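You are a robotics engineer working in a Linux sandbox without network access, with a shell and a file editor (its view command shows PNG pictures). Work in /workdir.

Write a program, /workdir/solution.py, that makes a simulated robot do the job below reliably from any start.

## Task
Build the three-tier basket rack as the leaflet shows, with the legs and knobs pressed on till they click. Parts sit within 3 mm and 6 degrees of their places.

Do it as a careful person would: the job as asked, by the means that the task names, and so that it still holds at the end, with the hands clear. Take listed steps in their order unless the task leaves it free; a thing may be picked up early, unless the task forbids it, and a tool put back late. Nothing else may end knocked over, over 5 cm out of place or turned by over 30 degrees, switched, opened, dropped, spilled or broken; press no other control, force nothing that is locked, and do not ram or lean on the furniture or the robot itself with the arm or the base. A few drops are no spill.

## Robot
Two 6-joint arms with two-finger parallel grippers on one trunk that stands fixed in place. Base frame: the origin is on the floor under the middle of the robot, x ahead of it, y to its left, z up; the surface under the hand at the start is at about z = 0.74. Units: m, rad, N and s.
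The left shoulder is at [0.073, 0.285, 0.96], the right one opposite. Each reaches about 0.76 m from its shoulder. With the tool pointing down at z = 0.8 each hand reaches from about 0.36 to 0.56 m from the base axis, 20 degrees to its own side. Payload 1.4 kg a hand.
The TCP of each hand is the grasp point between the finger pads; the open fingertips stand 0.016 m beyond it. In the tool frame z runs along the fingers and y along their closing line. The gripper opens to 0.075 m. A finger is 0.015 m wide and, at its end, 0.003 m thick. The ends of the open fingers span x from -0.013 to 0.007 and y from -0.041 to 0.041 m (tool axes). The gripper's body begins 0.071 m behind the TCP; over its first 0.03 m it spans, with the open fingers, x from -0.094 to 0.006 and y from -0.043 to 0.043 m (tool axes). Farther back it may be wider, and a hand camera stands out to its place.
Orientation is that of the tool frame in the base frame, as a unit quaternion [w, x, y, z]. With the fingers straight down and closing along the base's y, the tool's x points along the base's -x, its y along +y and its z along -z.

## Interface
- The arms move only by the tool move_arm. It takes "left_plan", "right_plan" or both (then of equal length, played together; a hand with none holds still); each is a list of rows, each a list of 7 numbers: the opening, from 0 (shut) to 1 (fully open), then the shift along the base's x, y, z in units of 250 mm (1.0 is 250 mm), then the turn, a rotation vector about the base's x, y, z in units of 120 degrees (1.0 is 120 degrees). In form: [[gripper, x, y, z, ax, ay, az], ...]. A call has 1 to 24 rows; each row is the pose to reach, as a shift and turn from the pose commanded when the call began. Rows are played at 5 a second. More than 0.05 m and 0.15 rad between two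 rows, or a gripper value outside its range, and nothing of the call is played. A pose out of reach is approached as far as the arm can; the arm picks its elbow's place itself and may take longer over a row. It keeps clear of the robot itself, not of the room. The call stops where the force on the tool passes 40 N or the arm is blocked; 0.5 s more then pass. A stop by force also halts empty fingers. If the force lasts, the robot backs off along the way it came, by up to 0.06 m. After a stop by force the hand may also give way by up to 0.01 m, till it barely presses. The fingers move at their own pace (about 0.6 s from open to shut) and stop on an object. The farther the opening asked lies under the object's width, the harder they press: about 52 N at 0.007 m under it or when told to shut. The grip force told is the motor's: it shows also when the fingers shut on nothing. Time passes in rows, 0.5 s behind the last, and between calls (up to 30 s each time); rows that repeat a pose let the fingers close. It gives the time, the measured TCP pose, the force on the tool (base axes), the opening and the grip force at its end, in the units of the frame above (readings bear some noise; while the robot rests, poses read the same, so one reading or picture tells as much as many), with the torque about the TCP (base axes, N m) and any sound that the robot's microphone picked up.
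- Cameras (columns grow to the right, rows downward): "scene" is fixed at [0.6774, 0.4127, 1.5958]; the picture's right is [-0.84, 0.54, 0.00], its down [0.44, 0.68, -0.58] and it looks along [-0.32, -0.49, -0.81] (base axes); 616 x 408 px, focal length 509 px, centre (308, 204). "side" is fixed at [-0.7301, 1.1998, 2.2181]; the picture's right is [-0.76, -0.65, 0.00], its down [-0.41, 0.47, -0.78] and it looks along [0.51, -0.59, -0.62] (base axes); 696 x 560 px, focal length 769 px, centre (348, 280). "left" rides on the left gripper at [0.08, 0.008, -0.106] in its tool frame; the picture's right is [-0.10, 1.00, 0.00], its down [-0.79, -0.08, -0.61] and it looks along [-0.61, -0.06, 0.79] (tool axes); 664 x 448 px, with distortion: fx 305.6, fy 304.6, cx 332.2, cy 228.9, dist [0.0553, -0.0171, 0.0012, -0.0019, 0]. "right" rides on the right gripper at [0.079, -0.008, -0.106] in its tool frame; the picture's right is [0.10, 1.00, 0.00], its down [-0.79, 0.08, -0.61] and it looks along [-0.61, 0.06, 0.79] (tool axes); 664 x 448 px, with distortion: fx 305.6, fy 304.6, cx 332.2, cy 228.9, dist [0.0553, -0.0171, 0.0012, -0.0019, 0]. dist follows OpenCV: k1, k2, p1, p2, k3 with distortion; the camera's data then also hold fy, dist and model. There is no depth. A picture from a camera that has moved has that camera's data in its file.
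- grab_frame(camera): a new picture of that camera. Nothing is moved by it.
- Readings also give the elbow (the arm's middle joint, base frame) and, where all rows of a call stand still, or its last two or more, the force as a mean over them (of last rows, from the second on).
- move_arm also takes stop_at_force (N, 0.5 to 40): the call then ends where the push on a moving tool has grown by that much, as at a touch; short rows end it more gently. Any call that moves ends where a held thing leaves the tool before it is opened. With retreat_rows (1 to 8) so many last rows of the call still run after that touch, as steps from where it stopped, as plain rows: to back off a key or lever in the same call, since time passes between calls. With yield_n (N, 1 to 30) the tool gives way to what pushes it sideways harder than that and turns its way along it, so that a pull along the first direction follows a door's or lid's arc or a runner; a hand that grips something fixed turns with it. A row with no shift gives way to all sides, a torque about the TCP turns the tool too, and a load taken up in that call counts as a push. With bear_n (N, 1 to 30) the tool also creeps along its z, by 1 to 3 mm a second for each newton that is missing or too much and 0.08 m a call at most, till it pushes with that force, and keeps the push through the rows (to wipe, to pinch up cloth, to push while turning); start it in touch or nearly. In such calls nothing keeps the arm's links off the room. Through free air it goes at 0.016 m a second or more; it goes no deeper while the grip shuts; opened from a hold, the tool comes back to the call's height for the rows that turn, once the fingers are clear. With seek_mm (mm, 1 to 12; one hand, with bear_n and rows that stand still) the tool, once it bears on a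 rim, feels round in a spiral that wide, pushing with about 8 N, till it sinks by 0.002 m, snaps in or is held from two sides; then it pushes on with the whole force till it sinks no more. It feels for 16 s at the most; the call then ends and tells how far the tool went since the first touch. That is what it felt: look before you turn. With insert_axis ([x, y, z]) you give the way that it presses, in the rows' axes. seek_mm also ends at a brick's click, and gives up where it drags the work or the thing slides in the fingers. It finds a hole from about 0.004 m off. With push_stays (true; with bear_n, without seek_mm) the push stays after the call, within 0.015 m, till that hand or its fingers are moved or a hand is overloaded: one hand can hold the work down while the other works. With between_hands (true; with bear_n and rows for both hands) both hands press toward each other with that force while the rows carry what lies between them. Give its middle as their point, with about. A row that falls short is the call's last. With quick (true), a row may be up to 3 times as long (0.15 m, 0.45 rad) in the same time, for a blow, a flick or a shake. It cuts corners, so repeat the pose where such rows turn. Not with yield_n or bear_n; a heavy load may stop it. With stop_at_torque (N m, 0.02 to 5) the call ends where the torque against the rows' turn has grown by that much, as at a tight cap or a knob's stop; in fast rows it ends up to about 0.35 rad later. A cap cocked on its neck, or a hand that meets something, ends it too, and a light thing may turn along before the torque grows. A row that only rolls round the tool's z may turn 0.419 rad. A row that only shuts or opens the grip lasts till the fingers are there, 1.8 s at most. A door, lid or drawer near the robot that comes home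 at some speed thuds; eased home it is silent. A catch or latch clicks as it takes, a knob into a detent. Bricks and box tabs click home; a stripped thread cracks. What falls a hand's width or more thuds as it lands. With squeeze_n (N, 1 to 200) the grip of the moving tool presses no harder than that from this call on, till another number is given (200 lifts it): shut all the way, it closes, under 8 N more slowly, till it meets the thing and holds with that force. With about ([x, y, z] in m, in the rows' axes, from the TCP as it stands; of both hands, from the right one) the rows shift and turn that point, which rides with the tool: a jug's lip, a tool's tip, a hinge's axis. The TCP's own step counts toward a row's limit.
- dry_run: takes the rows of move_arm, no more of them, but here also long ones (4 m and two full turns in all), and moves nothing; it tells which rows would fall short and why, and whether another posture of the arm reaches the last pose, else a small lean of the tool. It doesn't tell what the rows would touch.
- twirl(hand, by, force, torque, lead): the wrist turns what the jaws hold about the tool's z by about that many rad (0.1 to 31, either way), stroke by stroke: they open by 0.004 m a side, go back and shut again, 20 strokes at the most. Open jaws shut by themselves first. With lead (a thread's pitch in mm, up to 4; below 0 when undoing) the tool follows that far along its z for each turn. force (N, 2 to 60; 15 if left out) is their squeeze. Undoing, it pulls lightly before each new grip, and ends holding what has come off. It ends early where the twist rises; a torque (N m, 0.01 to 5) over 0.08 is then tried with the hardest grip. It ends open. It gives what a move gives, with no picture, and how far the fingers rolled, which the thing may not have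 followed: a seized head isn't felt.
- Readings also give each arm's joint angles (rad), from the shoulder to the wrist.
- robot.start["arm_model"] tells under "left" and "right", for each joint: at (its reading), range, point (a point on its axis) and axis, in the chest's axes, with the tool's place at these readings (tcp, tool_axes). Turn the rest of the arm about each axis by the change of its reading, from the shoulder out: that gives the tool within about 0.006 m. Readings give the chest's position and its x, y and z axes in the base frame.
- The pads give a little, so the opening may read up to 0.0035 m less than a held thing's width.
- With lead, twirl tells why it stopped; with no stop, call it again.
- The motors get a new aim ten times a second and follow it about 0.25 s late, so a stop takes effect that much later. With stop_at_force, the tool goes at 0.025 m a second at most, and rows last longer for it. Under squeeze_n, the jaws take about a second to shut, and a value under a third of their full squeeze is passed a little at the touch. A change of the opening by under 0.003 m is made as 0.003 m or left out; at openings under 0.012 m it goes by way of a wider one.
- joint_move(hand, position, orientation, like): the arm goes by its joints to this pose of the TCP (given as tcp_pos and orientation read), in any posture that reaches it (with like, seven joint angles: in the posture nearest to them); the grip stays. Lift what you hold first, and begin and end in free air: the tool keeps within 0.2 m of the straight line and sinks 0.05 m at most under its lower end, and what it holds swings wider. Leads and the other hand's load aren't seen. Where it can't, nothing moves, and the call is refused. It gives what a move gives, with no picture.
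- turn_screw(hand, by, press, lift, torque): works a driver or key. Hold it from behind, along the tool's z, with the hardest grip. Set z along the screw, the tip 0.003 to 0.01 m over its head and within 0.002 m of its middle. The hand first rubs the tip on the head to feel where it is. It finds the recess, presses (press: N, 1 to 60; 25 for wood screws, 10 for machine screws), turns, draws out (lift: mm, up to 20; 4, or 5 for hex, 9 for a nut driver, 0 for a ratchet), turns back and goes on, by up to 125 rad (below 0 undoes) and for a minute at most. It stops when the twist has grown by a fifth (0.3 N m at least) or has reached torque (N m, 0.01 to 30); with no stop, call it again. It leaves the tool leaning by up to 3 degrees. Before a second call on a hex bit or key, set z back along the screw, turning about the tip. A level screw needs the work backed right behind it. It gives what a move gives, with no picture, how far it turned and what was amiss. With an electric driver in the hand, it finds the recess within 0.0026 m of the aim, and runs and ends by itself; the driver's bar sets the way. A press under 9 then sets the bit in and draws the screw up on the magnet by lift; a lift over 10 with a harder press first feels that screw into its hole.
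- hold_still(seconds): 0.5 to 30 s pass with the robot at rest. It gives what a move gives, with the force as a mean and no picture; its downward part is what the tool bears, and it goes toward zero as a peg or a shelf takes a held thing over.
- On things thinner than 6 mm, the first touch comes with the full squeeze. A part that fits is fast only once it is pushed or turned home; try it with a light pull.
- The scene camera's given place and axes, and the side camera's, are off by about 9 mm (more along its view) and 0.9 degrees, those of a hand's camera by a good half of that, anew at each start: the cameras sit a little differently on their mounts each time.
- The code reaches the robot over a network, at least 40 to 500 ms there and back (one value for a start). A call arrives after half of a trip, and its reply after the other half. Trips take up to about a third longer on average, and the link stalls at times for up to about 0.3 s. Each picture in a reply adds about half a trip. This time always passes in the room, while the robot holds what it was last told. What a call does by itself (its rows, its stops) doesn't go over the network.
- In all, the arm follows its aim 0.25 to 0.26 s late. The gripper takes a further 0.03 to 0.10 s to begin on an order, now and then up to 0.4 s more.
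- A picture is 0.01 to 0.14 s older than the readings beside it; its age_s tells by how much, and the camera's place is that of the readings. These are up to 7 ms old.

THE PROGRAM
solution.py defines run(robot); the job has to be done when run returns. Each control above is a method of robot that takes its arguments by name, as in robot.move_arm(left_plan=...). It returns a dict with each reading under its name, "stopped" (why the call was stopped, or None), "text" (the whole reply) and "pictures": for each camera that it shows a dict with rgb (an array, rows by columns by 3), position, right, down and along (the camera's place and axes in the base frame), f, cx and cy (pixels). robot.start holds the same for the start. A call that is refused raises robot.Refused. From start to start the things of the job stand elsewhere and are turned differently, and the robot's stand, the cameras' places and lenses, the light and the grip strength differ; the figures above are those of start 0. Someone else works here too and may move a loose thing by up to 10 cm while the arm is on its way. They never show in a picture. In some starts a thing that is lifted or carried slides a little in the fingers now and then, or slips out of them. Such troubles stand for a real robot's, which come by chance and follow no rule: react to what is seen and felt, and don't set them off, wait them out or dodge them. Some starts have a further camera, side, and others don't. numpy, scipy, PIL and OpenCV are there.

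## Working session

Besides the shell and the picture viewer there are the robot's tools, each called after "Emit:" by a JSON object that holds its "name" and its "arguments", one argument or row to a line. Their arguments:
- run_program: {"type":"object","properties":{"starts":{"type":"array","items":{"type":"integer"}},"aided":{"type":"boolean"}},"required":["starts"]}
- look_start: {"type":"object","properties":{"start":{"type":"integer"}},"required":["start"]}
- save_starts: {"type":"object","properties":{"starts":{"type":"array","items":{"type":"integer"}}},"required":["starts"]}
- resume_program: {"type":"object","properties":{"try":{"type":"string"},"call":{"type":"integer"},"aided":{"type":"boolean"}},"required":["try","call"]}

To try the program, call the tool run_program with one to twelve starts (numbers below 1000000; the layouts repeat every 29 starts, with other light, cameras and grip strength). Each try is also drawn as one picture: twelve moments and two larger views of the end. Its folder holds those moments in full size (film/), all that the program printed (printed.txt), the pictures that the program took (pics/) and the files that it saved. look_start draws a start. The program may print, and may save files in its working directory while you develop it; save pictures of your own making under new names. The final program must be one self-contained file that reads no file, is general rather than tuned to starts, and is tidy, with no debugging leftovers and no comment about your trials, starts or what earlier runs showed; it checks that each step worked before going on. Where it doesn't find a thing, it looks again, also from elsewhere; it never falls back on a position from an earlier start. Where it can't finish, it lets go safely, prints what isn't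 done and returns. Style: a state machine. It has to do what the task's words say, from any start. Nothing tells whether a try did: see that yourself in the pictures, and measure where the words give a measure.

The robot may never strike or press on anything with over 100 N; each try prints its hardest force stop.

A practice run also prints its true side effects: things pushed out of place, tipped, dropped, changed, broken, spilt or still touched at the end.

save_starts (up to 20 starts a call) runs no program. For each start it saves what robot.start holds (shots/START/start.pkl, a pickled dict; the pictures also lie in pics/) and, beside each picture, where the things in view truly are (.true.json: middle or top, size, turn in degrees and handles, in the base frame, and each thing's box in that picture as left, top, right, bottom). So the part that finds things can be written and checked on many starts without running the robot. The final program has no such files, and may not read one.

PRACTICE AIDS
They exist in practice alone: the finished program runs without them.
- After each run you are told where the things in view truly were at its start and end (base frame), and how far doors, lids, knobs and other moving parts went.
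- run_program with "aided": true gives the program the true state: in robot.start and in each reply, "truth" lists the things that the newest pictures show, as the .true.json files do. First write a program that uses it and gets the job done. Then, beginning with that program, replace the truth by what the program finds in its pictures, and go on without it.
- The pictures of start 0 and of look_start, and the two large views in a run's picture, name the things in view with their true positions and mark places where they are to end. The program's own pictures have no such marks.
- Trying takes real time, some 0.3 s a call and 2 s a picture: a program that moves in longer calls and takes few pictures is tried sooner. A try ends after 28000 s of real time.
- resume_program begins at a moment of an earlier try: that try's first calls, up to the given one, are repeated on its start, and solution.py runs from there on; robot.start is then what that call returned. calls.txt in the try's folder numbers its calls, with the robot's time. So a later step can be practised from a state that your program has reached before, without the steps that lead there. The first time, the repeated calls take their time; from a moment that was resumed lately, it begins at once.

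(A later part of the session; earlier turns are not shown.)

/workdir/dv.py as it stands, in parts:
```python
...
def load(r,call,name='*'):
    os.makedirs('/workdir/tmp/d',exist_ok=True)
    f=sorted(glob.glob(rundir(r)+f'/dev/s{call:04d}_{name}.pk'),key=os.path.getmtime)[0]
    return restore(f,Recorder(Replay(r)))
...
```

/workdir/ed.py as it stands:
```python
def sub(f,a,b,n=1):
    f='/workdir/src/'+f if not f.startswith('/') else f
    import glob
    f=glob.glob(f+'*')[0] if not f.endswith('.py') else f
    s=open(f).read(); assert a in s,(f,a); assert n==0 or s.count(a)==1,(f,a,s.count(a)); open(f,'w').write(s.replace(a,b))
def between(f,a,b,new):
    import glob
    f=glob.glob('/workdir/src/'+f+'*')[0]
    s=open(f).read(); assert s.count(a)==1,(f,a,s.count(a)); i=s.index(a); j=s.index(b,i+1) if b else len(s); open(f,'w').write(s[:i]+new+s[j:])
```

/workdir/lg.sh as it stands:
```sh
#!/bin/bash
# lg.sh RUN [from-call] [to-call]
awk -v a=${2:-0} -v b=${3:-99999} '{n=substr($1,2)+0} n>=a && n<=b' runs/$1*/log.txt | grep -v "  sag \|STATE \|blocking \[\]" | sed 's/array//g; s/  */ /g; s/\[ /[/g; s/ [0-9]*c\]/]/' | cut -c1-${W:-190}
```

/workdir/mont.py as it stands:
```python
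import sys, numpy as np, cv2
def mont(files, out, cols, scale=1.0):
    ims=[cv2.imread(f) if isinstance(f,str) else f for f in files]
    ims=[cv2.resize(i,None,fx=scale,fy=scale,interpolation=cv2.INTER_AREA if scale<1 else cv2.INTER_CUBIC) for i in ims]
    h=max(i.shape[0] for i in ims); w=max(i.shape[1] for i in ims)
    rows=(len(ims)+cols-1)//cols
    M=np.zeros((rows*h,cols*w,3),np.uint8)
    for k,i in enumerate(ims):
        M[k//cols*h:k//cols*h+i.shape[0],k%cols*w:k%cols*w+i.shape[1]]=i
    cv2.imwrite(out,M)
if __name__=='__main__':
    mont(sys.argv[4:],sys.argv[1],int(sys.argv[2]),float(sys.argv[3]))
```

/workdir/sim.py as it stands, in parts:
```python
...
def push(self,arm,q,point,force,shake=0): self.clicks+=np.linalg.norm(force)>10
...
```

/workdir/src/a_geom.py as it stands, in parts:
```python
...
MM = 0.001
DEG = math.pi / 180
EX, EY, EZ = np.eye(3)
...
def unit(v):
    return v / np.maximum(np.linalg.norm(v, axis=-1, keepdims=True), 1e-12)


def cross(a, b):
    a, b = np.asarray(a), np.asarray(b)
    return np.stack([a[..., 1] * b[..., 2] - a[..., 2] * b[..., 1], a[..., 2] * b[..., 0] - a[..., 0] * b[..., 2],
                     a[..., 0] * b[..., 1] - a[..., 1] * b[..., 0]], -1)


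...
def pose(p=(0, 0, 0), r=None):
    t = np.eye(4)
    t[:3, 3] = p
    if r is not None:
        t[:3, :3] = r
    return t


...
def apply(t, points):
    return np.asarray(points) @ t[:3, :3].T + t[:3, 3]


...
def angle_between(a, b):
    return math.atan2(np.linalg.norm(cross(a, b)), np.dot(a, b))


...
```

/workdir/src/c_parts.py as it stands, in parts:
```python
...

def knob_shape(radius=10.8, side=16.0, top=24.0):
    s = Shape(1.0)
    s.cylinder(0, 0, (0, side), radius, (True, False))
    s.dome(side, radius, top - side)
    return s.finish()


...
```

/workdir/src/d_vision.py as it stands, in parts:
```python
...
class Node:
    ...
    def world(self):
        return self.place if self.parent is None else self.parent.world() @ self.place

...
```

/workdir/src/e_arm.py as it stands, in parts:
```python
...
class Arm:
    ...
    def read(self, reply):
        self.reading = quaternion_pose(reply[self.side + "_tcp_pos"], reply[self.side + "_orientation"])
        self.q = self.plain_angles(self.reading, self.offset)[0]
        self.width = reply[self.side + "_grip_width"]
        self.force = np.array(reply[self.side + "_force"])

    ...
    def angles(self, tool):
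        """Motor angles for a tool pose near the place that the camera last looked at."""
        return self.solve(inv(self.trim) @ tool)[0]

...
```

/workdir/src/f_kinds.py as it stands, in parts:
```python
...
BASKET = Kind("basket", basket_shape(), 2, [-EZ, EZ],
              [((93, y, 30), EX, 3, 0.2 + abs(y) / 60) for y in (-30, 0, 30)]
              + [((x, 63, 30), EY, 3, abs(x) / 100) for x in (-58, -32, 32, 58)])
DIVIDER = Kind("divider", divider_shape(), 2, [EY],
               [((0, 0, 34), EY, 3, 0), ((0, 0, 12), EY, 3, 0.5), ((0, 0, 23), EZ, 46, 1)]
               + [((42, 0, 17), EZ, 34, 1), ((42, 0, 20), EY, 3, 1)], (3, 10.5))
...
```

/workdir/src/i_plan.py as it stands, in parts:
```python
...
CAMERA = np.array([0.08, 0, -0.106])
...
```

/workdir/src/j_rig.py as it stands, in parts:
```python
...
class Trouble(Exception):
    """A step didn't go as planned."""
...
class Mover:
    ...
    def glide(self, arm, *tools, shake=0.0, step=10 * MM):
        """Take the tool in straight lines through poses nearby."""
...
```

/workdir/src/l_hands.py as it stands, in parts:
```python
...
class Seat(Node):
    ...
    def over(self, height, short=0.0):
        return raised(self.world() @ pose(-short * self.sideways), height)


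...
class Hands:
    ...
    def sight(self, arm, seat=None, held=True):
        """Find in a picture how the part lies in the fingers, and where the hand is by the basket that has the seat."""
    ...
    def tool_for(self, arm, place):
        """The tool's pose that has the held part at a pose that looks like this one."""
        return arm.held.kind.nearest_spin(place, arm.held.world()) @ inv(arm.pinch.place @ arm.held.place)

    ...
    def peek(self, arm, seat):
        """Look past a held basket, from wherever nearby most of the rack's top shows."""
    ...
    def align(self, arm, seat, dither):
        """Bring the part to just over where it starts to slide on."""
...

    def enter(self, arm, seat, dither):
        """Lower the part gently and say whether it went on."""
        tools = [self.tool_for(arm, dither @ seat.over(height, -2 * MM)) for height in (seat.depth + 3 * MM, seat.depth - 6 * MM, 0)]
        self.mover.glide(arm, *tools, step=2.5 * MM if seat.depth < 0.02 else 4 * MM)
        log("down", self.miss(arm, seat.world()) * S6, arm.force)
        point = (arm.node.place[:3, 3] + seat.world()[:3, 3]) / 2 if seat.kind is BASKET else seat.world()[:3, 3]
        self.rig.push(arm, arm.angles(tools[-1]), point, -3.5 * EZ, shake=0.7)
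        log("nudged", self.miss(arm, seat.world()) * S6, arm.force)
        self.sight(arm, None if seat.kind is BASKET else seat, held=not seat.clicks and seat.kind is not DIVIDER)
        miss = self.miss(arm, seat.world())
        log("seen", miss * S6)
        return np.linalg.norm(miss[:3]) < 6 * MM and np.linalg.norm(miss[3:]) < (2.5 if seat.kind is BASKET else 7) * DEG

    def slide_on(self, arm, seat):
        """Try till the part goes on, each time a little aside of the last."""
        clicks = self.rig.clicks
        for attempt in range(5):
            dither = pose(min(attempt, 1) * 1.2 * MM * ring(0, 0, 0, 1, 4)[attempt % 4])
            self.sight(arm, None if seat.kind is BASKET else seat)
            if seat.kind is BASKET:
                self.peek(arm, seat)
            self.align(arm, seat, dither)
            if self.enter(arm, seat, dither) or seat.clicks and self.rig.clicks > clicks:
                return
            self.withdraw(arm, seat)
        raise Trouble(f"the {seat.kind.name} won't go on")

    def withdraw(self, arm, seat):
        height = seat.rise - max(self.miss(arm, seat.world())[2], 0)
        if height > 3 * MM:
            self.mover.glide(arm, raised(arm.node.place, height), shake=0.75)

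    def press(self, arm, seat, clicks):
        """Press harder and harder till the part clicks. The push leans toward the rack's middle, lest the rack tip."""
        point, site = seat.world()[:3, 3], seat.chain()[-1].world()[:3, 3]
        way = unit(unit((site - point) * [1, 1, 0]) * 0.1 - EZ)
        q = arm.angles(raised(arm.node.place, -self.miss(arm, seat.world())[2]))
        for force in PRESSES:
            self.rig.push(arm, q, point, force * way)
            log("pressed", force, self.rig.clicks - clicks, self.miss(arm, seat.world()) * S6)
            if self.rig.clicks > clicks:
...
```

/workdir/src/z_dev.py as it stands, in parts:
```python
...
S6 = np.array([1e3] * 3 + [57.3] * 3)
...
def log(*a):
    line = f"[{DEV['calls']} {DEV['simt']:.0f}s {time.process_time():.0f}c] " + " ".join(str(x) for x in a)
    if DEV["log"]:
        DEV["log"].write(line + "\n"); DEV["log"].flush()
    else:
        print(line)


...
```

```bash
cd /workdir && cat > t16.py <<'EOF'
exec(open('dv.py').read())
D=sum((pickle.load(open(f,'rb')) for f in sorted(glob.glob('tmp/ins_*'))),[])
print(len(D))
for d in D:
    node,seat,pinch,mount=d['last']
    eye=(node@mount)[:3,3]; ray=unit(seat[:3,3]-eye); h=unit(ray*[1,1,0]); side=cross(EZ,h)
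    def err(p):
        w=node@p@d['part']; e=w[:3,3]+w[:3,2]*.006-seat[:3,3]; return np.array([e@h,e@side,e[2]-.006])*1e3, math.asin(w[:3,2]@h)/DEG
    f=[s for s in d['sights'] if s[1]]
    print(d['run'][9:],d['call'],d['kind'],'P' if d['passed'] else ' ',''.join('Y' if e else 'n' for e in d['enters']),f'ray{angle_between(ray,-EZ)/DEG:.0f}',*[f"{e} {t:.1f} |" for e,t in (err(d['prior']),err(f[0][2]),err(pinch))],len(f))
EOF
python3 t16.py
```

```text
73
23 500 leg   Y ray13 [-0.25  0.2   3.39] 0.3 | [-0.07  0.36  0.99] -0.5 | [-0.1   0.29  1.14] -0.6 | 2
23 516 leg   Y ray82 [-1.01  0.41  2.01] -1.7 | [0.03 0.38 1.83] -0.2 | [-0.12  0.39  1.83] -0.1 | 4
23 547 leg P nnnnn ray34 [ 6.07 -0.49 11.32] 2.8 | [ 2.43 -0.49 15.04] -0.2 | [ 2.02 -0.22 15.5 ] -0.5 | 18
23 603 leg   Y ray42 [ 1.38 -0.1   0.42] 0.0 | [ 1.82 -0.05  0.02] 0.2 | [ 1.72 -0.18  0.09] 0.3 | 2
23 654 leg P nnnY ray37 [-0.67 -0.24  2.6 ] 3.7 | [-1.55 -0.04  4.8 ] 0.4 | [-1.85 -0.16  5.15] 0.2 | 9
23 788 leg P Y ray55 [-0.13 -0.1   3.16] -1.1 | [-1.07  0.22  2.98] -0.6 | [-1.16  0.14  3.08] -0.9 | 3
23 823 leg P Y ray53 [ 3.79 -0.59  1.09] -4.0 | [ 0.45 -0.21  1.92] -1.6 | [ 0.36 -0.18  1.67] -0.4 | 4
23 873 leg P Y ray41 [ 3.66  0.31 -1.12] -1.3 | [0.31 0.08 1.69] -0.6 | [0.4  0.07 1.55] -0.4 | 2
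20 282 leg   Y ray77 [1.43 0.51 2.57] -0.2 | [2.14 0.06 1.39] -0.4 | [2.06 0.09 1.38] -0.3 | 4
20 303 leg   nnnnn ray90 [5.54 0.7  1.96] -0.1 | [6.64 0.56 1.63] -0.4 | [6.62 0.46 1.63] -0.3 | 17
20 354 leg   nY ray90 [5.7  0.25 1.54] -0.3 | [5.68 0.27 1.52] -0.3 | [5.64 0.25 1.49] -0.3 | 7
20 393 leg P Y ray41 [-1.78  0.28  2.16] 1.0 | [-0.39  0.11  3.35] -1.9 | [-0.68  0.11  3.67] -0.2 | 4
20 424 leg P Y ray41 [ 0.74 -0.01 -0.23] 1.4 | [-0.91  0.18  1.87] -0.5 | [-1.61  0.12  2.8 ] 0.4 | 3
20 495 leg P Y ray66 [-1.82  0.31  4.25] -3.6 | [-0.78  0.81  2.43] -0.5 | [-0.78  0.8   2.43] -0.2 | 4
20 528 leg P Y ray41 [ 2.71 -0.86  0.5 ] -0.4 | [ 1.87 -0.41  0.17] -0.4 | [ 1.89 -0.42  0.24] -0.5 | 4
20 563 leg   Y ray77 [-0.99  0.12  3.14] -0.4 | [-0.02 -0.    1.96] -0.1 | [-0.47  0.07  1.84] -0.5 | 3
20 596 leg   Y ray70 [-0.3  -0.16  4.1 ] -0.8 | [0.23 0.49 1.7 ] -0.7 | [0.04 0.36 1.68] -0.3 | 3
20 654 knob   Y ray55 [ 2.2   0.43 -0.25] 2.2 | [-0.08  0.01  2.66] 1.3 | [0.16 0.   2.56] -0.2 | 4
20 678 knob   Y ray58 [ 2.12 -0.43  0.64] -0.1 | [ 1.69 -0.18  1.04] -0.4 | [ 1.49 -0.23  1.18] -0.4 | 4
20 698 knob   Y ray54 [ 0.32 -0.29  0.41] 4.0 | [ 3.13 -0.14  0.15] 0.9 | [ 1.47 -0.07  1.58] -0.5 | 4
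20 718 knob   Y ray64 [0.07 0.08 2.21] 2.9 | [2.43 0.03 1.77] -0.7 | [ 2.64 -0.03  1.65] -0.3 | 3
18 160 leg   Y ray15 [ 0.48 -0.15  3.32] -0.5 | [0.2  0.09 1.65] -0.3 | [0.2  0.16 1.85] -0.4 | 2
18 188 leg P Y ray48 [ 1.   -0.05  1.49] -1.9 | [1.62 0.11 0.92] -0.4 | [1.49 0.07 0.96] -0.4 | 2
18 251 leg   Y ray80 [ 1.67 -0.15  2.44] -2.0 | [0.11 0.01 1.76] -0.2 | [0.52 0.04 1.75] -0.6 | 2
18 269 leg   Y ray80 [-0.83 -0.15  4.26] -2.6 | [-0.8  -0.27  2.04] -0.2 | [-0.81 -0.    1.95] -0.3 | 4
18 332 leg   Y ray65 [-0.29 -0.25  4.27] 0.4 | [0.61 0.68 1.99] -0.7 | [0.45 0.68 1.97] 0.1 | 3
18 351 leg   Y ray72 [0.71 0.07 2.3 ] 0.1 | [ 0.84 -0.19  2.04] -1.6 | [ 2.05 -0.14  1.38] -0.4 | 3
18 380 leg P Y ray43 [ 1.55 -0.25  2.21] 0.7 | [0.79 0.17 1.45] 0.9 | [0.15 0.04 2.17] -0.5 | 3
18 410 leg P Y ray51 [1.16 0.05 1.77] -1.1 | [0.55 0.37 2.04] -0.4 | [0.23 0.   2.2 ] -0.5 | 3
18 471 knob   Y ray69 [ 1.47 -0.27  0.17] 1.5 | [ 1.43 -0.14  1.76] 0.2 | [ 1.48 -0.14  1.77] -0.7 | 2
18 489 knob   Y ray73 [2.09 0.33 1.96] 0.1 | [1.77 0.15 1.65] -1.3 | [1.34 0.08 1.69] -0.8 | 2
18 506 knob   Y ray57 [ 0.43 -0.08  2.08] 3.2 | [ 0.19 -0.02  2.32] 2.4 | [2.13 0.21 1.21] -0.2 | 4
18 525 knob   Y ray59 [ 0.54 -0.31  1.27] 2.3 | [ 1.7  -0.33  1.52] -2.0 | [ 0.83 -0.05  1.94] -0.2 | 3
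17 163 leg   Y ray83 [-1.28  0.    3.24] -1.5 | [0.24 0.01 2.02] -1.1 | [-0.82 -0.05  1.71] -0.5 | 4
17 184 leg   Y ray66 [-0.42 -0.09  2.92] -0.4 | [0.33 0.06 1.95] -0.1 | [0.39 0.06 1.94] -0.1 | 3
17 204 leg   Y ray81 [ 3.36 -0.65  3.81] -3.3 | [ 0.59 -0.32  2.01] -2.2 | [-1.13 -0.14  1.97] 0.1 | 4
17 226 leg   Y ray73 [ 0.2  -0.42  3.66] 0.5 | [1.7  0.39 1.58] -0.6 | [1.27 0.17 1.61] 0.1 | 4
24 222 leg   Y ray78 [4.35 0.61 2.7 ] -0.8 | [0.47 0.07 1.86] 0.1 | [ 0.61 -0.03  1.9 ] -0.0 | 3
24 250 leg P Y ray44 [ 0.13 -0.15  1.15] -1.6 | [ 1.98 -0.15  0.56] -0.4 | [ 1.84 -0.03  0.49] -0.1 | 4
24 366 leg   Y ray73 [0.01 0.09 5.33] -0.4 | [-0.17  0.18  2.39] -0.1 | [-0.14  0.05  2.4 ] 0.0 | 4
24 413 leg   Y ray79 [0.86 1.27 2.4 ] -1.4 | [0.6  0.86 1.47] 0.0 | [0.79 0.86 1.45] -0.3 | 4
24 483 leg P nnnY ray57 [-0.69 -0.2   5.01] -1.0 | [-0.81  0.14  2.9 ] -0.4 | [-1.06 -0.4   2.88] -0.2 | 15
24 544 leg P Y ray50 [ 7.35 -0.6  -0.15] -1.9 | [ 1.4  -0.46  1.24] 0.0 | [ 1.02 -0.61  1.54] -0.5 | 2
24 571 leg P Y ray42 [-0.22 -0.13  0.25] 0.4 | [-0.7  -0.15  1.99] -1.6 | [ 0.24 -0.18  0.67] -0.2 | 3
24 590 leg   Y ray16 [ 2.53 -0.33 -0.63] -0.5 | [ 0.49 -0.35  0.67] -0.1 | [ 0.41 -0.62  0.58] 0.1 | 4
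24 652 knob   Y ray64 [ 3.03 -0.23  0.75] 3.1 | [ 3.04 -0.04  1.15] 0.5 | [3.2  0.03 1.1 ] -0.5 | 3
24 679 knob   Y ray75 [ 1.7  -0.51  0.13] 1.2 | [ 2.06 -0.3   1.68] -0.8 | [ 2.04 -0.32  1.66] -0.3 | 3
24 697 knob   Y ray57 [-0.3  -0.16  2.3 ] 1.4 | [ 3.2  -0.12 -0.13] -0.5 | [ 3.24 -0.04 -0.21] -0.6 | 2
24 729 knob   Y ray60 [1.49 0.67 1.26] -5.3 | [1.84 0.46 0.92] -1.8 | [1.73 0.39 0.93] -0.8 | 2
3 123 leg P Y ray42 [ 1.32 -0.21  3.57] -2.1 | [ 2.28 -0.09 -0.23] 0.0 | [ 2.06  0.01 -0.05] -0.1 | 2
3 142 leg   Y ray90 [0.18 0.05 1.73] -0.8 | [ 0.81 -0.11  1.81] -1.0 | [ 0.14 -0.09  1.68] -0.5 | 3
3 162 leg   Y ray90 [ 1.74 -0.31  2.3 ] -0.5 | [-0.04 -0.02  1.7 ] -0.3 | [-0.09  0.    1.7 ] -0.2 | 3
3 190 leg P nnnnY ray40 [ 1.51 -0.06  0.85] 1.4 | [-0.03  0.25  2.63] 0.3 | [-0.14  0.02  2.55] 0.7 | 13
3 289 leg   Y ray76 [1.46 0.85 3.21] -0.6 | [1.49 0.24 1.55] -0.2 | [1.47 0.29 1.54] -0.3 | 2
3 317 leg P Y ray42 [ 0.61 -0.08  3.79] -3.1 | [ 1.87 -0.33  0.49] -0.9 | [ 1.51 -0.2   0.67] -0.9 | 4
3 347 leg P Y ray41 [-0.94  0.43  3.05] -1.3 | [1.52 0.18 0.4 ] -0.5 | [1.55 0.23 0.33] -0.4 | 3
3 402 leg P Y ray59 [0.32 0.03 2.89] -2.9 | [0.31 0.32 1.91] -0.9 | [0.11 0.3  1.89] -0.5 | 4
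3 461 knob   Y ray56 [ 1.21 -0.26  1.52] 1.3 | [ 2.08 -0.22  1.34] -1.1 | [ 1.66 -0.15  1.54] -0.5 | 4
3 481 knob   Y ray64 [ 0.77 -0.3   3.3 ] 1.7 | [ 1.47 -0.13  3.14] 0.4 | [ 1.54 -0.1   3.16] -0.8 | 4
3 502 knob   Y ray74 [ 1.04 -0.14 -0.07] 1.3 | [ 1.98 -0.13  1.75] -0.6 | [ 1.82 -0.12  1.76] -0.4 | 3
3 521 knob   Y ray76 [ 0.44 -0.28  0.42] -0.7 | [ 1.16 -0.6   1.33] -0.5 | [ 1.4  -0.62  1.3 ] -0.5 | 2
5 142 leg   Y ray86 [0.49 0.59 2.07] -0.2 | [0.48 0.17 1.69] 0.3 | [0.48 0.21 1.66] 0.2 | 4
5 164 leg   Y ray77 [0.59 0.37 3.18] 1.0 | [ 0.45 -0.12  2.03] 0.8 | [ 0.74 -0.14  2.04] 0.2 | 4
5 185 leg   Y ray86 [0.17 0.48 1.84] -0.5 | [0.21 0.05 2.  ] -0.5 | [0.2  0.1  2.03] -0.4 | 3
5 205 leg   Y ray69 [2.35 0.1  3.01] -2.8 | [1.9  0.25 1.48] -0.5 | [1.81 0.1  1.45] -0.2 | 3
5 274 leg P Y ray51 [ 2.51 -0.49  0.93] -3.4 | [ 1.82 -0.29  1.08] -0.2 | [ 1.83 -0.42  1.02] -0.1 | 4
5 304 leg P Y ray56 [-1.84  0.82  5.  ] -1.6 | [-0.55  0.14  2.56] -1.1 | [-0.7   0.21  2.55] -1.0 | 2
5 329 leg P Y ray44 [1.27 0.46 0.47] -1.2 | [ 0.36 -0.16  1.5 ] -0.6 | [ 0.49 -0.12  1.35] -0.4 | 3
5 364 leg   Y ray54 [0.2  0.15 2.  ] -0.2 | [0.44 0.21 1.88] -0.4 | [0.35 0.26 1.87] -0.3 | 4
5 426 knob   Y ray62 [ 2.39 -0.45  1.13] 2.4 | [ 2.69 -0.17  1.64] 1.8 | [ 2.83 -0.15  1.63] -0.1 | 4
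5 445 knob   Y ray72 [ 0.2  -0.37  0.98] 1.2 | [ 0.3  -0.07  2.44] 0.1 | [ 0.41 -0.1   2.42] -0.3 | 2
5 462 knob   Y ray54 [ 1.62 -0.54 -0.37] 1.9 | [ 2.66 -0.24  0.1 ] 0.3 | [ 2.68 -0.19  0.17] -0.4 | 3
5 480 knob   Y ray60 [ 1.04 -0.3   2.59] 4.2 | [ 3.08 -0.28  1.17] 1.9 | [ 2.8  -0.28  1.43] -0.3 | 4
```

```bash
cd /workdir && W=130 ./lg.sh 023_start3 185 240 | grep -v "held\|rack shown"; W=150 ./lg.sh 023_start20 296 372 | grep -v "held" | grep -v "rack shown" | head -60;  W=150 ./lg.sh 023_start20 303 310 | grep  "held\|rack"
```

```text
[185 415s] pass fit [0.6 3.4 1.32 0.26 0.28 0.14] shown 0.74 score 0.62 edges 0.81
[186 418s] at grasp [-1.51 -2.52 -1. -0.32 0.31 -0.09]
[187 419s] closed 18.700000000000003 20.0
[194 434s] aligned [-1.86 -0.61 -1.39 -0.2 0.26 0. ]
[196 436s] aligned [0.54 -0.08 -0.77 -0.16 -0.06 -0. ]
[197 439s] down [0.21 0.39 10.03 0.08 -0.24 -0. ] [-1.8 -1. 8.7]
[198 442s] nudged [0.23 0.31 10.04 -0.01 -0.26 -0. ] [-2.4 -0.3 6.9]
[199 442s] seen [0.05 0.27 10.46 0.11 -0.22 -0. ]
[203 448s] aligned [-0.44 -0.73 -0.36 -0.04 -0.13 -0. ]
[204 450s] down [1.63 1.8 12.05 0.11 -0.34 -0. ] [-0.8 -0.8 10.5]
[205 453s] nudged [0.56 0.96 10.65 -0.04 -0.25 -0. ] [-1.5 -0.8 6.5]
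[206 453s] seen [0.56 0.43 11.05 -0.09 -0.33 -0. ]
[210 459s] aligned [1.02 1.02 -0.37 -0.04 -0.03 -0. ]
[212 462s] aligned [-0.59 -0.04 -0.36 0.06 -0.24 -0. ]
[213 465s] down [0.01 1.04 10.45 0.06 -0.35 -0. ] [0.5 0.3 10.9]
[214 467s] nudged [-0.31 -0.03 9.87 0.12 -0.57 -0. ] [0.7 0.1 7.2]
[215 467s] seen [-0.04 0.03 10.42 0.15 -0.74 -0. ]
[219 473s] aligned [0.23 -0.2 -0.32 -0.11 0.31 0. ]
[220 476s] down [1.71 -0.67 11.55 0.08 -0.48 -0. ] [-0.7 -0.7 9.6]
[221 478s] nudged [0.4 -1.02 10.22 0.15 -0.22 -0. ] [-1.1 0.5 6.2]
[222 478s] seen [0.41 -0.67 10.42 0.18 -0.28 -0. ]
[226 485s] aligned [1.08 -0.6 -0.32 -0.14 -0.04 -0. ]
[228 488s] aligned [0.33 -0.33 0.38 0.04 -0.13 -0. ]
[229 490s] down [1.55 0.65 11.18 0.04 -0.24 -0. ] [0.3 0.2 11.1]
[230 493s] nudged [-2.72 -0.65 2.19 -0.24 0.64 0. ] [-2.3 -1.2 1. ]
[231 493s] seen [-0.21 -0.05 2.55 -0.14 0.7 0. ]
[232 496s] TEXT heard: snap
[232 496s] pressed 19 1 [-0.12 -0.34 1.46 -0.12 0.59 0. ]
[234 498s] PLAN yellow basket l c0.5 at[606. 219. 772.] tilt18 -> SEAT l c0.5 at[426. 16. 873.] tilt18 grasp [93. 2. 32.] [0. -0.3
[237 506s] PRINT the basket isn't where it was
[237 506s] missing [('basket', 'yellow')]
[239 510s] PLAN yellow basket l c0.8 at[666. 214. 771.] tilt36 -> SEAT l c0.7 at[425. 16. 872.] tilt36 grasp [93. 3. 31.] [0. -0.5
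[297 691s] PLAN white leg l c1.0 at[466. 447. 760.] tilt27 -> SEAT l c1.4 at[481. 101. 803.] tilt63 grasp [-11. 0. 21.] [0.89 0. -0.45]
[300 698s] focus leg shown 1.00 score 0.99
[300 698s] restance [0.3 0.81 0. -0. 0. 0.33]
[301 702s] at grasp [0.4 -0.76 0.13 -0.17 -0.31 0.03]
[302 703s] closed 18.9 20.0
[308 715s] aligned [-0.92 0.14 -1.88 -0.2 0.12 -0. ]
[309 717s] down [1.56 -0.36 1.81 -0.02 -0.53 0. ] [0.6 0.7 1.6]
[310 720s] nudged [0.99 1.05 1.2 -0.02 -0.28 0. ] [-0.4 0. -0.3]
[311 720s] seen [3.71 -6.23 1.12 -0.12 -0.21 0. ]
[315 726s] aligned [-3.4 -0.08 -2.96 -0.37 0.32 -0. ]
[317 729s] aligned [-1.78 2.74 -3.2 -0.79 -0.28 0. ]
[319 731s] aligned [2.06 2.72 0.68 2.38 0.6 -0. ]
[320 734s] down [5.07 -1.18 10.03 -0.68 -1.97 0. ] [-0.3 0.5 3.9]
[321 737s] nudged [5.13 -1.64 10.32 -0.58 -1.92 0. ] [-0.4 1. 1.9]
[322 737s] seen [2.8 -1.28 11.34 -0.63 -2.19 0. ]
[326 743s] aligned [-1.49 -1.01 -0.3 -0.15 0.22 -0. ]
[328 746s] aligned [0.75 0.03 0.64 -0.01 0. -0. ]
[329 748s] down [-0.75 -0.48 1.16 -0.17 -0.27 0. ] [-1. 0.1 1.2]
[330 751s] nudged [-0.33 -0.04 1.54 -0.11 -0.24 0. ] [0.6 -0.4 -0.8]
[331 751s] seen [3.15 -5.22 1.53 -0.22 -0.35 0. ]
[335 757s] aligned [0.06 2.38 0.53 0.17 0.05 -0. ]
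[337 760s] aligned [0.71 0.84 0.17 0.02 0.07 -0. ]
[339 763s] aligned [2.12 -0.37 3.23 -0.37 -0.71 0. ]
[340 766s] down [0.55 -1.31 0.95 0.04 0. -0. ] [-2.3 0.7 3.2]
[341 768s] nudged [0.93 -1.67 1.46 -0.08 -0.4 0. ] [1.4 0.4 1.7]
[342 768s] seen [4.14 -6.34 1.47 -0.13 -0.36 0. ]
[346 774s] aligned [0.53 -1.45 0.72 -0.09 0.17 -0. ]
[348 777s] aligned [-1.99 0.68 -1.68 0.14 0.13 -0. ]
[350 780s] aligned [0.49 0.15 0.33 -0. 0.19 -0. ]
[351 782s] down [0.93 -0.76 0.65 -0.14 0.02 -0. ] [-0.9 0.5 2.2]
[352 785s] nudged [1.02 -1.05 1.54 -0.09 -0.01 0. ] [0.2 -0.2 -0.1]
[353 785s] seen [3.47 -5.7 1.63 -0.27 -0.17 0. ]
[354 788s] PRINT the leg won't go on
[354 788s] PLAN white leg l c0.0 at[481. 102. 835.] tilt63 -> SEAT l c2.0 at[479. 107. 805.] tilt63 grasp [-12. 0. 24.] [0.89 0. -0.45]
[358 794s] aligned [-8.62 11.06 -3.13 1.76 2.34 -0. ]
[360 797s] aligned [6.14 -5.2 2.9 -1.55 -2.05 0. ]
[362 800s] aligned [-0.34 -1.42 1.1 0.04 -0.19 0. ]
[363 803s] down [1. -0.63 1.41 -0.08 -0.35 0. ] [-0.7 -0.8 2.3]
[364 805s] nudged [0.33 -0.14 1.03 -0.04 -0.33 0. ] [-1.3 -0.6 -0.5]
[365 805s] seen [3.62 -5.72 1.18 -0.09 -0.33 0. ]
[369 812s] aligned [-0.79 1.61 -1.35 0.26 0.11 -0. ]
[371 814s] aligned [-0.19 0.81 -0.29 -0.06 0.13 -0. ]
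[372 817s] down [0.49 -0.55 2.24 -0.29 -0.34 0. ] [1.3 0.7 2.9]
[306 712s] held leg shown 0.62 score 0.74 edges 0.94 [-0.11 -0.13 1.05 0.1 -0.24 -0.05]
[306 712s] rack shown 0.58 score 0.93 edges 0.91 [([0.55, -0.26, 0. , -0. , 0. , -0.26]), ([-0.14, 0.07, -1.38, 0.16, -0.1 , -0.01])]
[308 715s] held leg shown 0.62 score 0.80 edges 0.97 [0.04 -0.06 -0.04 0.09 0.01 -0.11]
[308 715s] rack shown 0.66 score 0.88 edges 0.82 [([0.02, -0.23, -0. , 0. , 0. , -0.17]), ([-0. , 0.06, 0.05, -0.08, -0.07, 0. ])]
```

```bash
cd /workdir && python3 - <<'EOF'
import cv2,glob,numpy as np
ims=[]
for r,c in ((20,309),(20,360),(3,197),(24,490)):
    f=[f for f in sorted(glob.glob(f'/workdir/runs/023_start{r}/dev/v*.jpg')) if int(f.split('/v')[-1][:4])>=c][0]; print(f)
    im=cv2.imread(f); ims.append(cv2.resize(im,None,fx=.7,fy=.7))
cv2.imwrite('/workdir/tmp/a.png',np.vstack([np.hstack(ims[:2]),np.hstack(ims[2:])]))
EOF
```

```text
/workdir/runs/023_start20/dev/v0311_12.jpg
/workdir/runs/023_start20/dev/v0360_34.jpg
/workdir/runs/023_start3/dev/v0199_25.jpg
/workdir/runs/023_start24/dev/v0491_47.jpg
```

View /workdir/tmp/a.png

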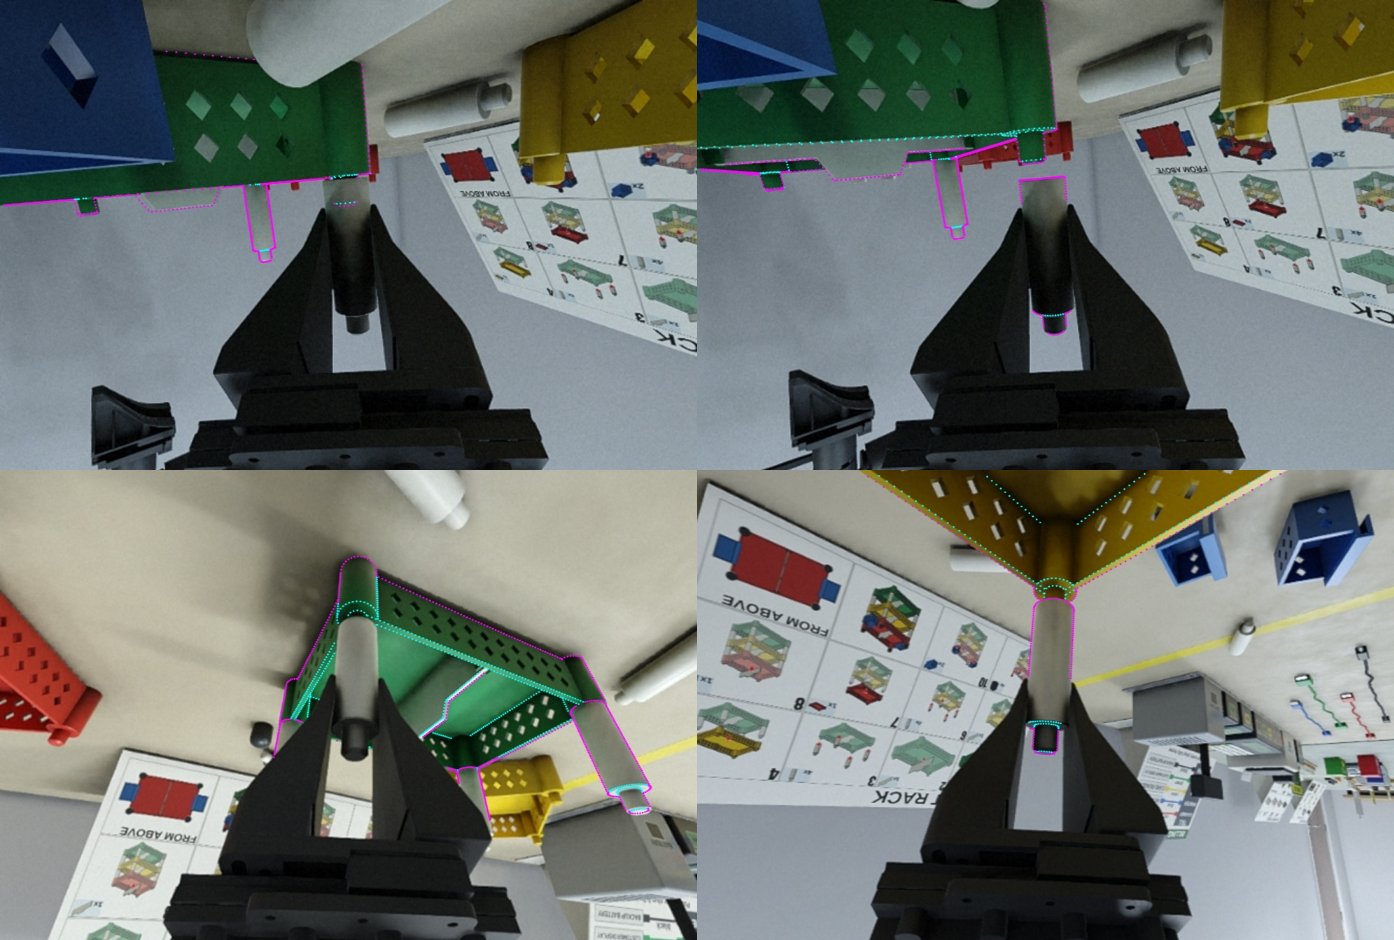

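```bash
cd /workdir && cat > e2.py <<'EOF'
from ed import *
between('l_','    def enter(self, arm, seat, dither):','    def withdraw(','''    def enter(self, arm, seat, dither):
        """Lower the part gently, wiggle it if it sticks, and say whether it went on."""
        tools = [self.tool_for(arm, dither @ seat.over(height, -2 * MM)) for height in (seat.depth + 3 * MM, seat.depth - 6 * MM, 0)]
        self.mover.glide(arm, *tools, step=2.5 * MM if seat.depth < 0.02 else 4 * MM)
        log("down", self.miss(arm, seat.world()) * S6, arm.force)
        point = (arm.node.place[:3, 3] + seat.world()[:3, 3]) / 2 if seat.kind is BASKET else seat.world()[:3, 3]
        self.rig.push(arm, arm.angles(tools[-1]), point, -3.5 * EZ, shake=0.7)
        log("nudged", self.miss(arm, seat.world()) * S6, arm.force)
        stuck = self.miss(arm, seat.world())[2]
        if stuck > 7 * MM:
            for way in 4.5 * MM * self.bearings(arm, seat):
                self.rig.push(arm, arm.angles(pose(way + (stuck - 6 * MM) * EZ) @ tools[-1]), point, -EZ, shake=0.7)
                log("wiggled", self.miss(arm, seat.world()) * S6, arm.force)
                if self.miss(arm, seat.world())[2] < stuck - 3 * MM:
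                    self.rig.push(arm, arm.angles(tools[-1]), point, -3.5 * EZ, shake=0.7)
                    break
        self.sight(arm, None if seat.kind is BASKET else seat, held=not seat.clicks and seat.kind is not DIVIDER)
        miss = self.miss(arm, seat.world())
        log("seen", miss * S6)
        return (np.linalg.norm(miss[:3] * ([0.6, 0.6, 1] if seat.clicks else 1)) < 6 * MM
                and np.linalg.norm(miss[3:]) < (2.5 if seat.kind is BASKET else 7) * DEG)

    @staticmethod
    def bearings(arm, seat):
        """Four level directions; the first two lie along the camera's line of sight, where it judges worst."""
        along = unit((seat.world()[:3, 3] - apply(arm.node.place, CAMERA)) * [1, 1, 0])
        return np.array([-along, along, cross(along, EZ), cross(EZ, along)])

    def slide_on(self, arm, seat):
        """Try till the part goes on, each time a little aside of the last."""
        clicks = self.rig.clicks
        for way in [np.zeros(3), *self.bearings(arm, seat)]:
            self.sight(arm, None if seat.kind is BASKET else seat)
            if seat.kind is BASKET:
                self.peek(arm, seat)
            self.align(arm, seat, pose(2.5 * MM * way))
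            if self.enter(arm, seat, pose(2.5 * MM * way)) or seat.clicks and self.rig.clicks > clicks:
                return
            self.withdraw(arm, seat)
        raise Trouble(f"the {seat.kind.name} won't go on")

''')
sub('c_','def knob_shape(radius=10.8,','def knob_shape(radius=10.68,')
EOF
python3 e2.py; CAP=100 /usr/bin/time -v python3 sim.py '[8,23]' 2>&1 | grep -E "site|Maximum res"; CAP=100 python3 sim.py '[24,17,1]' ; grep -h RAKE tmp/sim_{8,23,24}_0.txt | cut -c1-130; W=150 ./lg.sh 023_start24 | grep -B6 "didn't get"
```

```text
24 0 site [ 0.46 -0.03] aside 6 rake 3 pass 5 maxput 1.8 cpu 21  []
17 0 site [ 0.47 -0.03] aside 5 rake 2 pass 2 maxput 1.3 cpu 17  []
1 0 site [ 0.45 -0.06] aside 3 rake 1 pass 3 maxput 2.8 cpu 17  []
[29 0s 67c] PLAN RAKE cup [ 681. -131.] r c3.7 at[ 720. -121.  773.] tilt41 roll95 pull60 beyond50
[29 0s 67c] PLAN RAKE basket [ 731. -460.] r c3.9 at[ 670. -446.  783.] tilt26 roll94 pull60 beyond57
[29 0s 68c] PLAN RAKE leg [695.  13.] r c4.4 at[674.   3. 757.] tilt47 roll66 pull60 beyond13
[29 0s 68c] PLAN RAKE leg [649.  -9.] r c4.0 at[632. -18. 757.] tilt29 roll84 pull60 beyond13
[26 0s 188c] PLAN RAKE leg [624.  73.] r c3.8 at[650.  90. 756.] tilt47 roll99 pull60 beyond42
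[26 0s 188c] PLAN RAKE leg [585.  47.] r c3.4 at[612.  65. 758.] tilt32 roll98 pull60 beyond40
[26 0s 188c] PLAN RAKE knob [ 739. -161.] r c3.9 at[ 760. -157.  756.] tilt50 roll-96 pull60 beyond33
[26 0s 189c] PLAN RAKE knob [ 694. -170.] r c3.5 at[ 716. -166.  758.] tilt35 roll-95 pull60 beyond31
[26 0s 189c] PLAN RAKE leg [719.  84.] l c4.2 at[698.  90. 757.] tilt38 roll95 pull60 beyond13
[26 0s 189c] PLAN RAKE leg [742. -64.] r c4.3 at[743. -64. 755.] tilt53 roll-96 pull60 beyond12
[26 0s 189c] PLAN RAKE leg [704. -78.] r c3.8 at[721. -71. 757.] tilt44 roll-95 pull60 beyond28
[26 0s 189c] PLAN RAKE leg [674. -88.] r c3.5 at[691. -82. 758.] tilt35 roll98 pull60 beyond26
[26 0s 190c] PLAN RAKE leg [ 639. -100.] r c3.2 at[658. -93. 758.] tilt26 roll-95 pull60 beyond26
[61 0s 7c] PLAN RAKE leg [720. 425.] l c3.7 at[737. 428. 756.] tilt44 roll-85 pull60 beyond27
[61 0s 7c] PLAN RAKE leg [682. 417.] l c3.4 at[702. 421. 758.] tilt32 roll-95 pull60 beyond27
[61 0s 7c] PLAN RAKE leg [706.  74.] l c4.2 at[739.  62. 755.] tilt53 roll99 pull60 beyond46
[269 593s] at grasp [0.36 0.09 0.18 -0.18 -0.1 0.18]
[270 594s] closed 18.9 20.0
[273 600s] held leg shown 0.60 score 0.55 edges 0.80 [-0.37 -0.36 0.29 0.18 -1.07 -0.08]
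[276 607s] pass fit [4.59 7.04 -1.56 0. -0.03 -0.02] shown 0.20 score 0.56 edges 0.93
[277 611s] at grasp [0.28 -0.83 -0. 0.07 -0.09 -0.01]
[278 616s] closed 30.0 20.0
[280 619s] PRINT the fingers didn't get the leg
--
[385 852s] at grasp [0.7 0.39 1.06 0.17 -0.05 0.04]
[386 853s] closed 18.9 20.0
[389 858s] held leg shown 0.62 score 0.70 edges 0.62 [-0.85 -0.4 0.89 0.18 -0.92 -0.24]
[392 865s] pass fit [2.59 8.45 0.24 -0. -0.02 -0.03] shown 0.19 score 0.36 edges 0.79
[393 868s] at grasp [-0.64 -0.56 -0.14 0.1 -0.2 0.21]
[394 874s] closed 30.900000000000002 20.0
[396 877s] PRINT the fingers didn't get the leg
```

```bash
cd /workdir && grep -h "pass fit" runs/02[3]*/log.txt runs/01[6-8]*/log.txt | sed 's/.*pass fit//; s/  */ /g' | awk '{print}' | sort -t'n' -k2 | sed 's/\[\([^]]*\)\]/\1/' | awk '{printf "%s %s %s | %s %s   ", $1,$2,$3,$(NF-4),$NF; if(NR%3==0) print ""}'; python3 - <<'EOF'
import cv2,glob,numpy as np
ims=[]
for r,c in ((24,276),(24,392),(23,644),(23,812)):
    f=[f for f in sorted(glob.glob(f'/workdir/runs/023_start{r}/dev/v*.jpg')) if int(f.split('/v')[-1][:4])>=c][0]; print(f)
    im=cv2.imread(f); ims.append(cv2.resize(im,None,fx=.7,fy=.7))
cv2.imwrite('/workdir/tmp/a.png',np.vstack([np.hstack(ims[:2]),np.hstack(ims[2:])]))
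EOF
```

```text
0. 0. 0. | 0.10 0.50   2.59 8.45 0.24 | 0.19 0.79   0. 0. 0. | 0.20 0.42   
4.59 7.04 -1.56 | 0.20 0.93   -3.27 6.47 -1.61 | 0.45 0.73   -1.16 5.32 2.92 | 0.59 0.75   
0.6 3.4 1.32 | 0.74 0.81   -6.37 -5.13 -6.72 | 0.74 0.82   2.76 1.97 0.76 | 0.75 0.87   
-5.46 3.36 -5.36 | 0.76 0.94   -0.11 -1.47 6.41 | 0.77 0.83   1.57 4.7 0.02 | 0.77 0.85   
-0.38 -8.34 -4.3 | 0.77 0.70   9.55 -0.64 1.82 | 0.78 0.83   6.08 0.97 -3.48 | 0.78 0.73   
-2.37 1.02 -1.19 | 0.78 0.88   7.2 0.58 4.81 | 0.79 0.72   1.79 -2.58 3.61 | 0.79 0.91   
2.66 2.62 -0.35 | 0.79 0.72   6.93 1.18 -4.62 | 0.79 0.88   6.7 -2.03 0.34 | 0.79 0.86   
-0.28 -1.66 1.92 | 0.79 0.84   6.41 7.53 -8.26 | 0.80 0.76   3.43 -1.42 -0.12 | 0.80 0.81   
2.59 3.18 0.45 | 0.80 0.85   0.02 0.26 -0.21 | 0.81 0.93   -1.61 -4.8 -2.26 | 0.81 0.94   
5.63 3.58 -4.49 | 0.83 0.84   -2.02 -0.46 -0.69 | 0.83 0.88   1.64 1.2 1.04 | 0.83 0.85   
0.29 -4.57 -6.83 | 0.84 0.96   /workdir/runs/023_start24/dev/v0276_19.jpg
/workdir/runs/023_start24/dev/v0392_26.jpg
/workdir/runs/023_start23/dev/v0644_52.jpg
/workdir/runs/023_start23/dev/v0812_86.jpg
```

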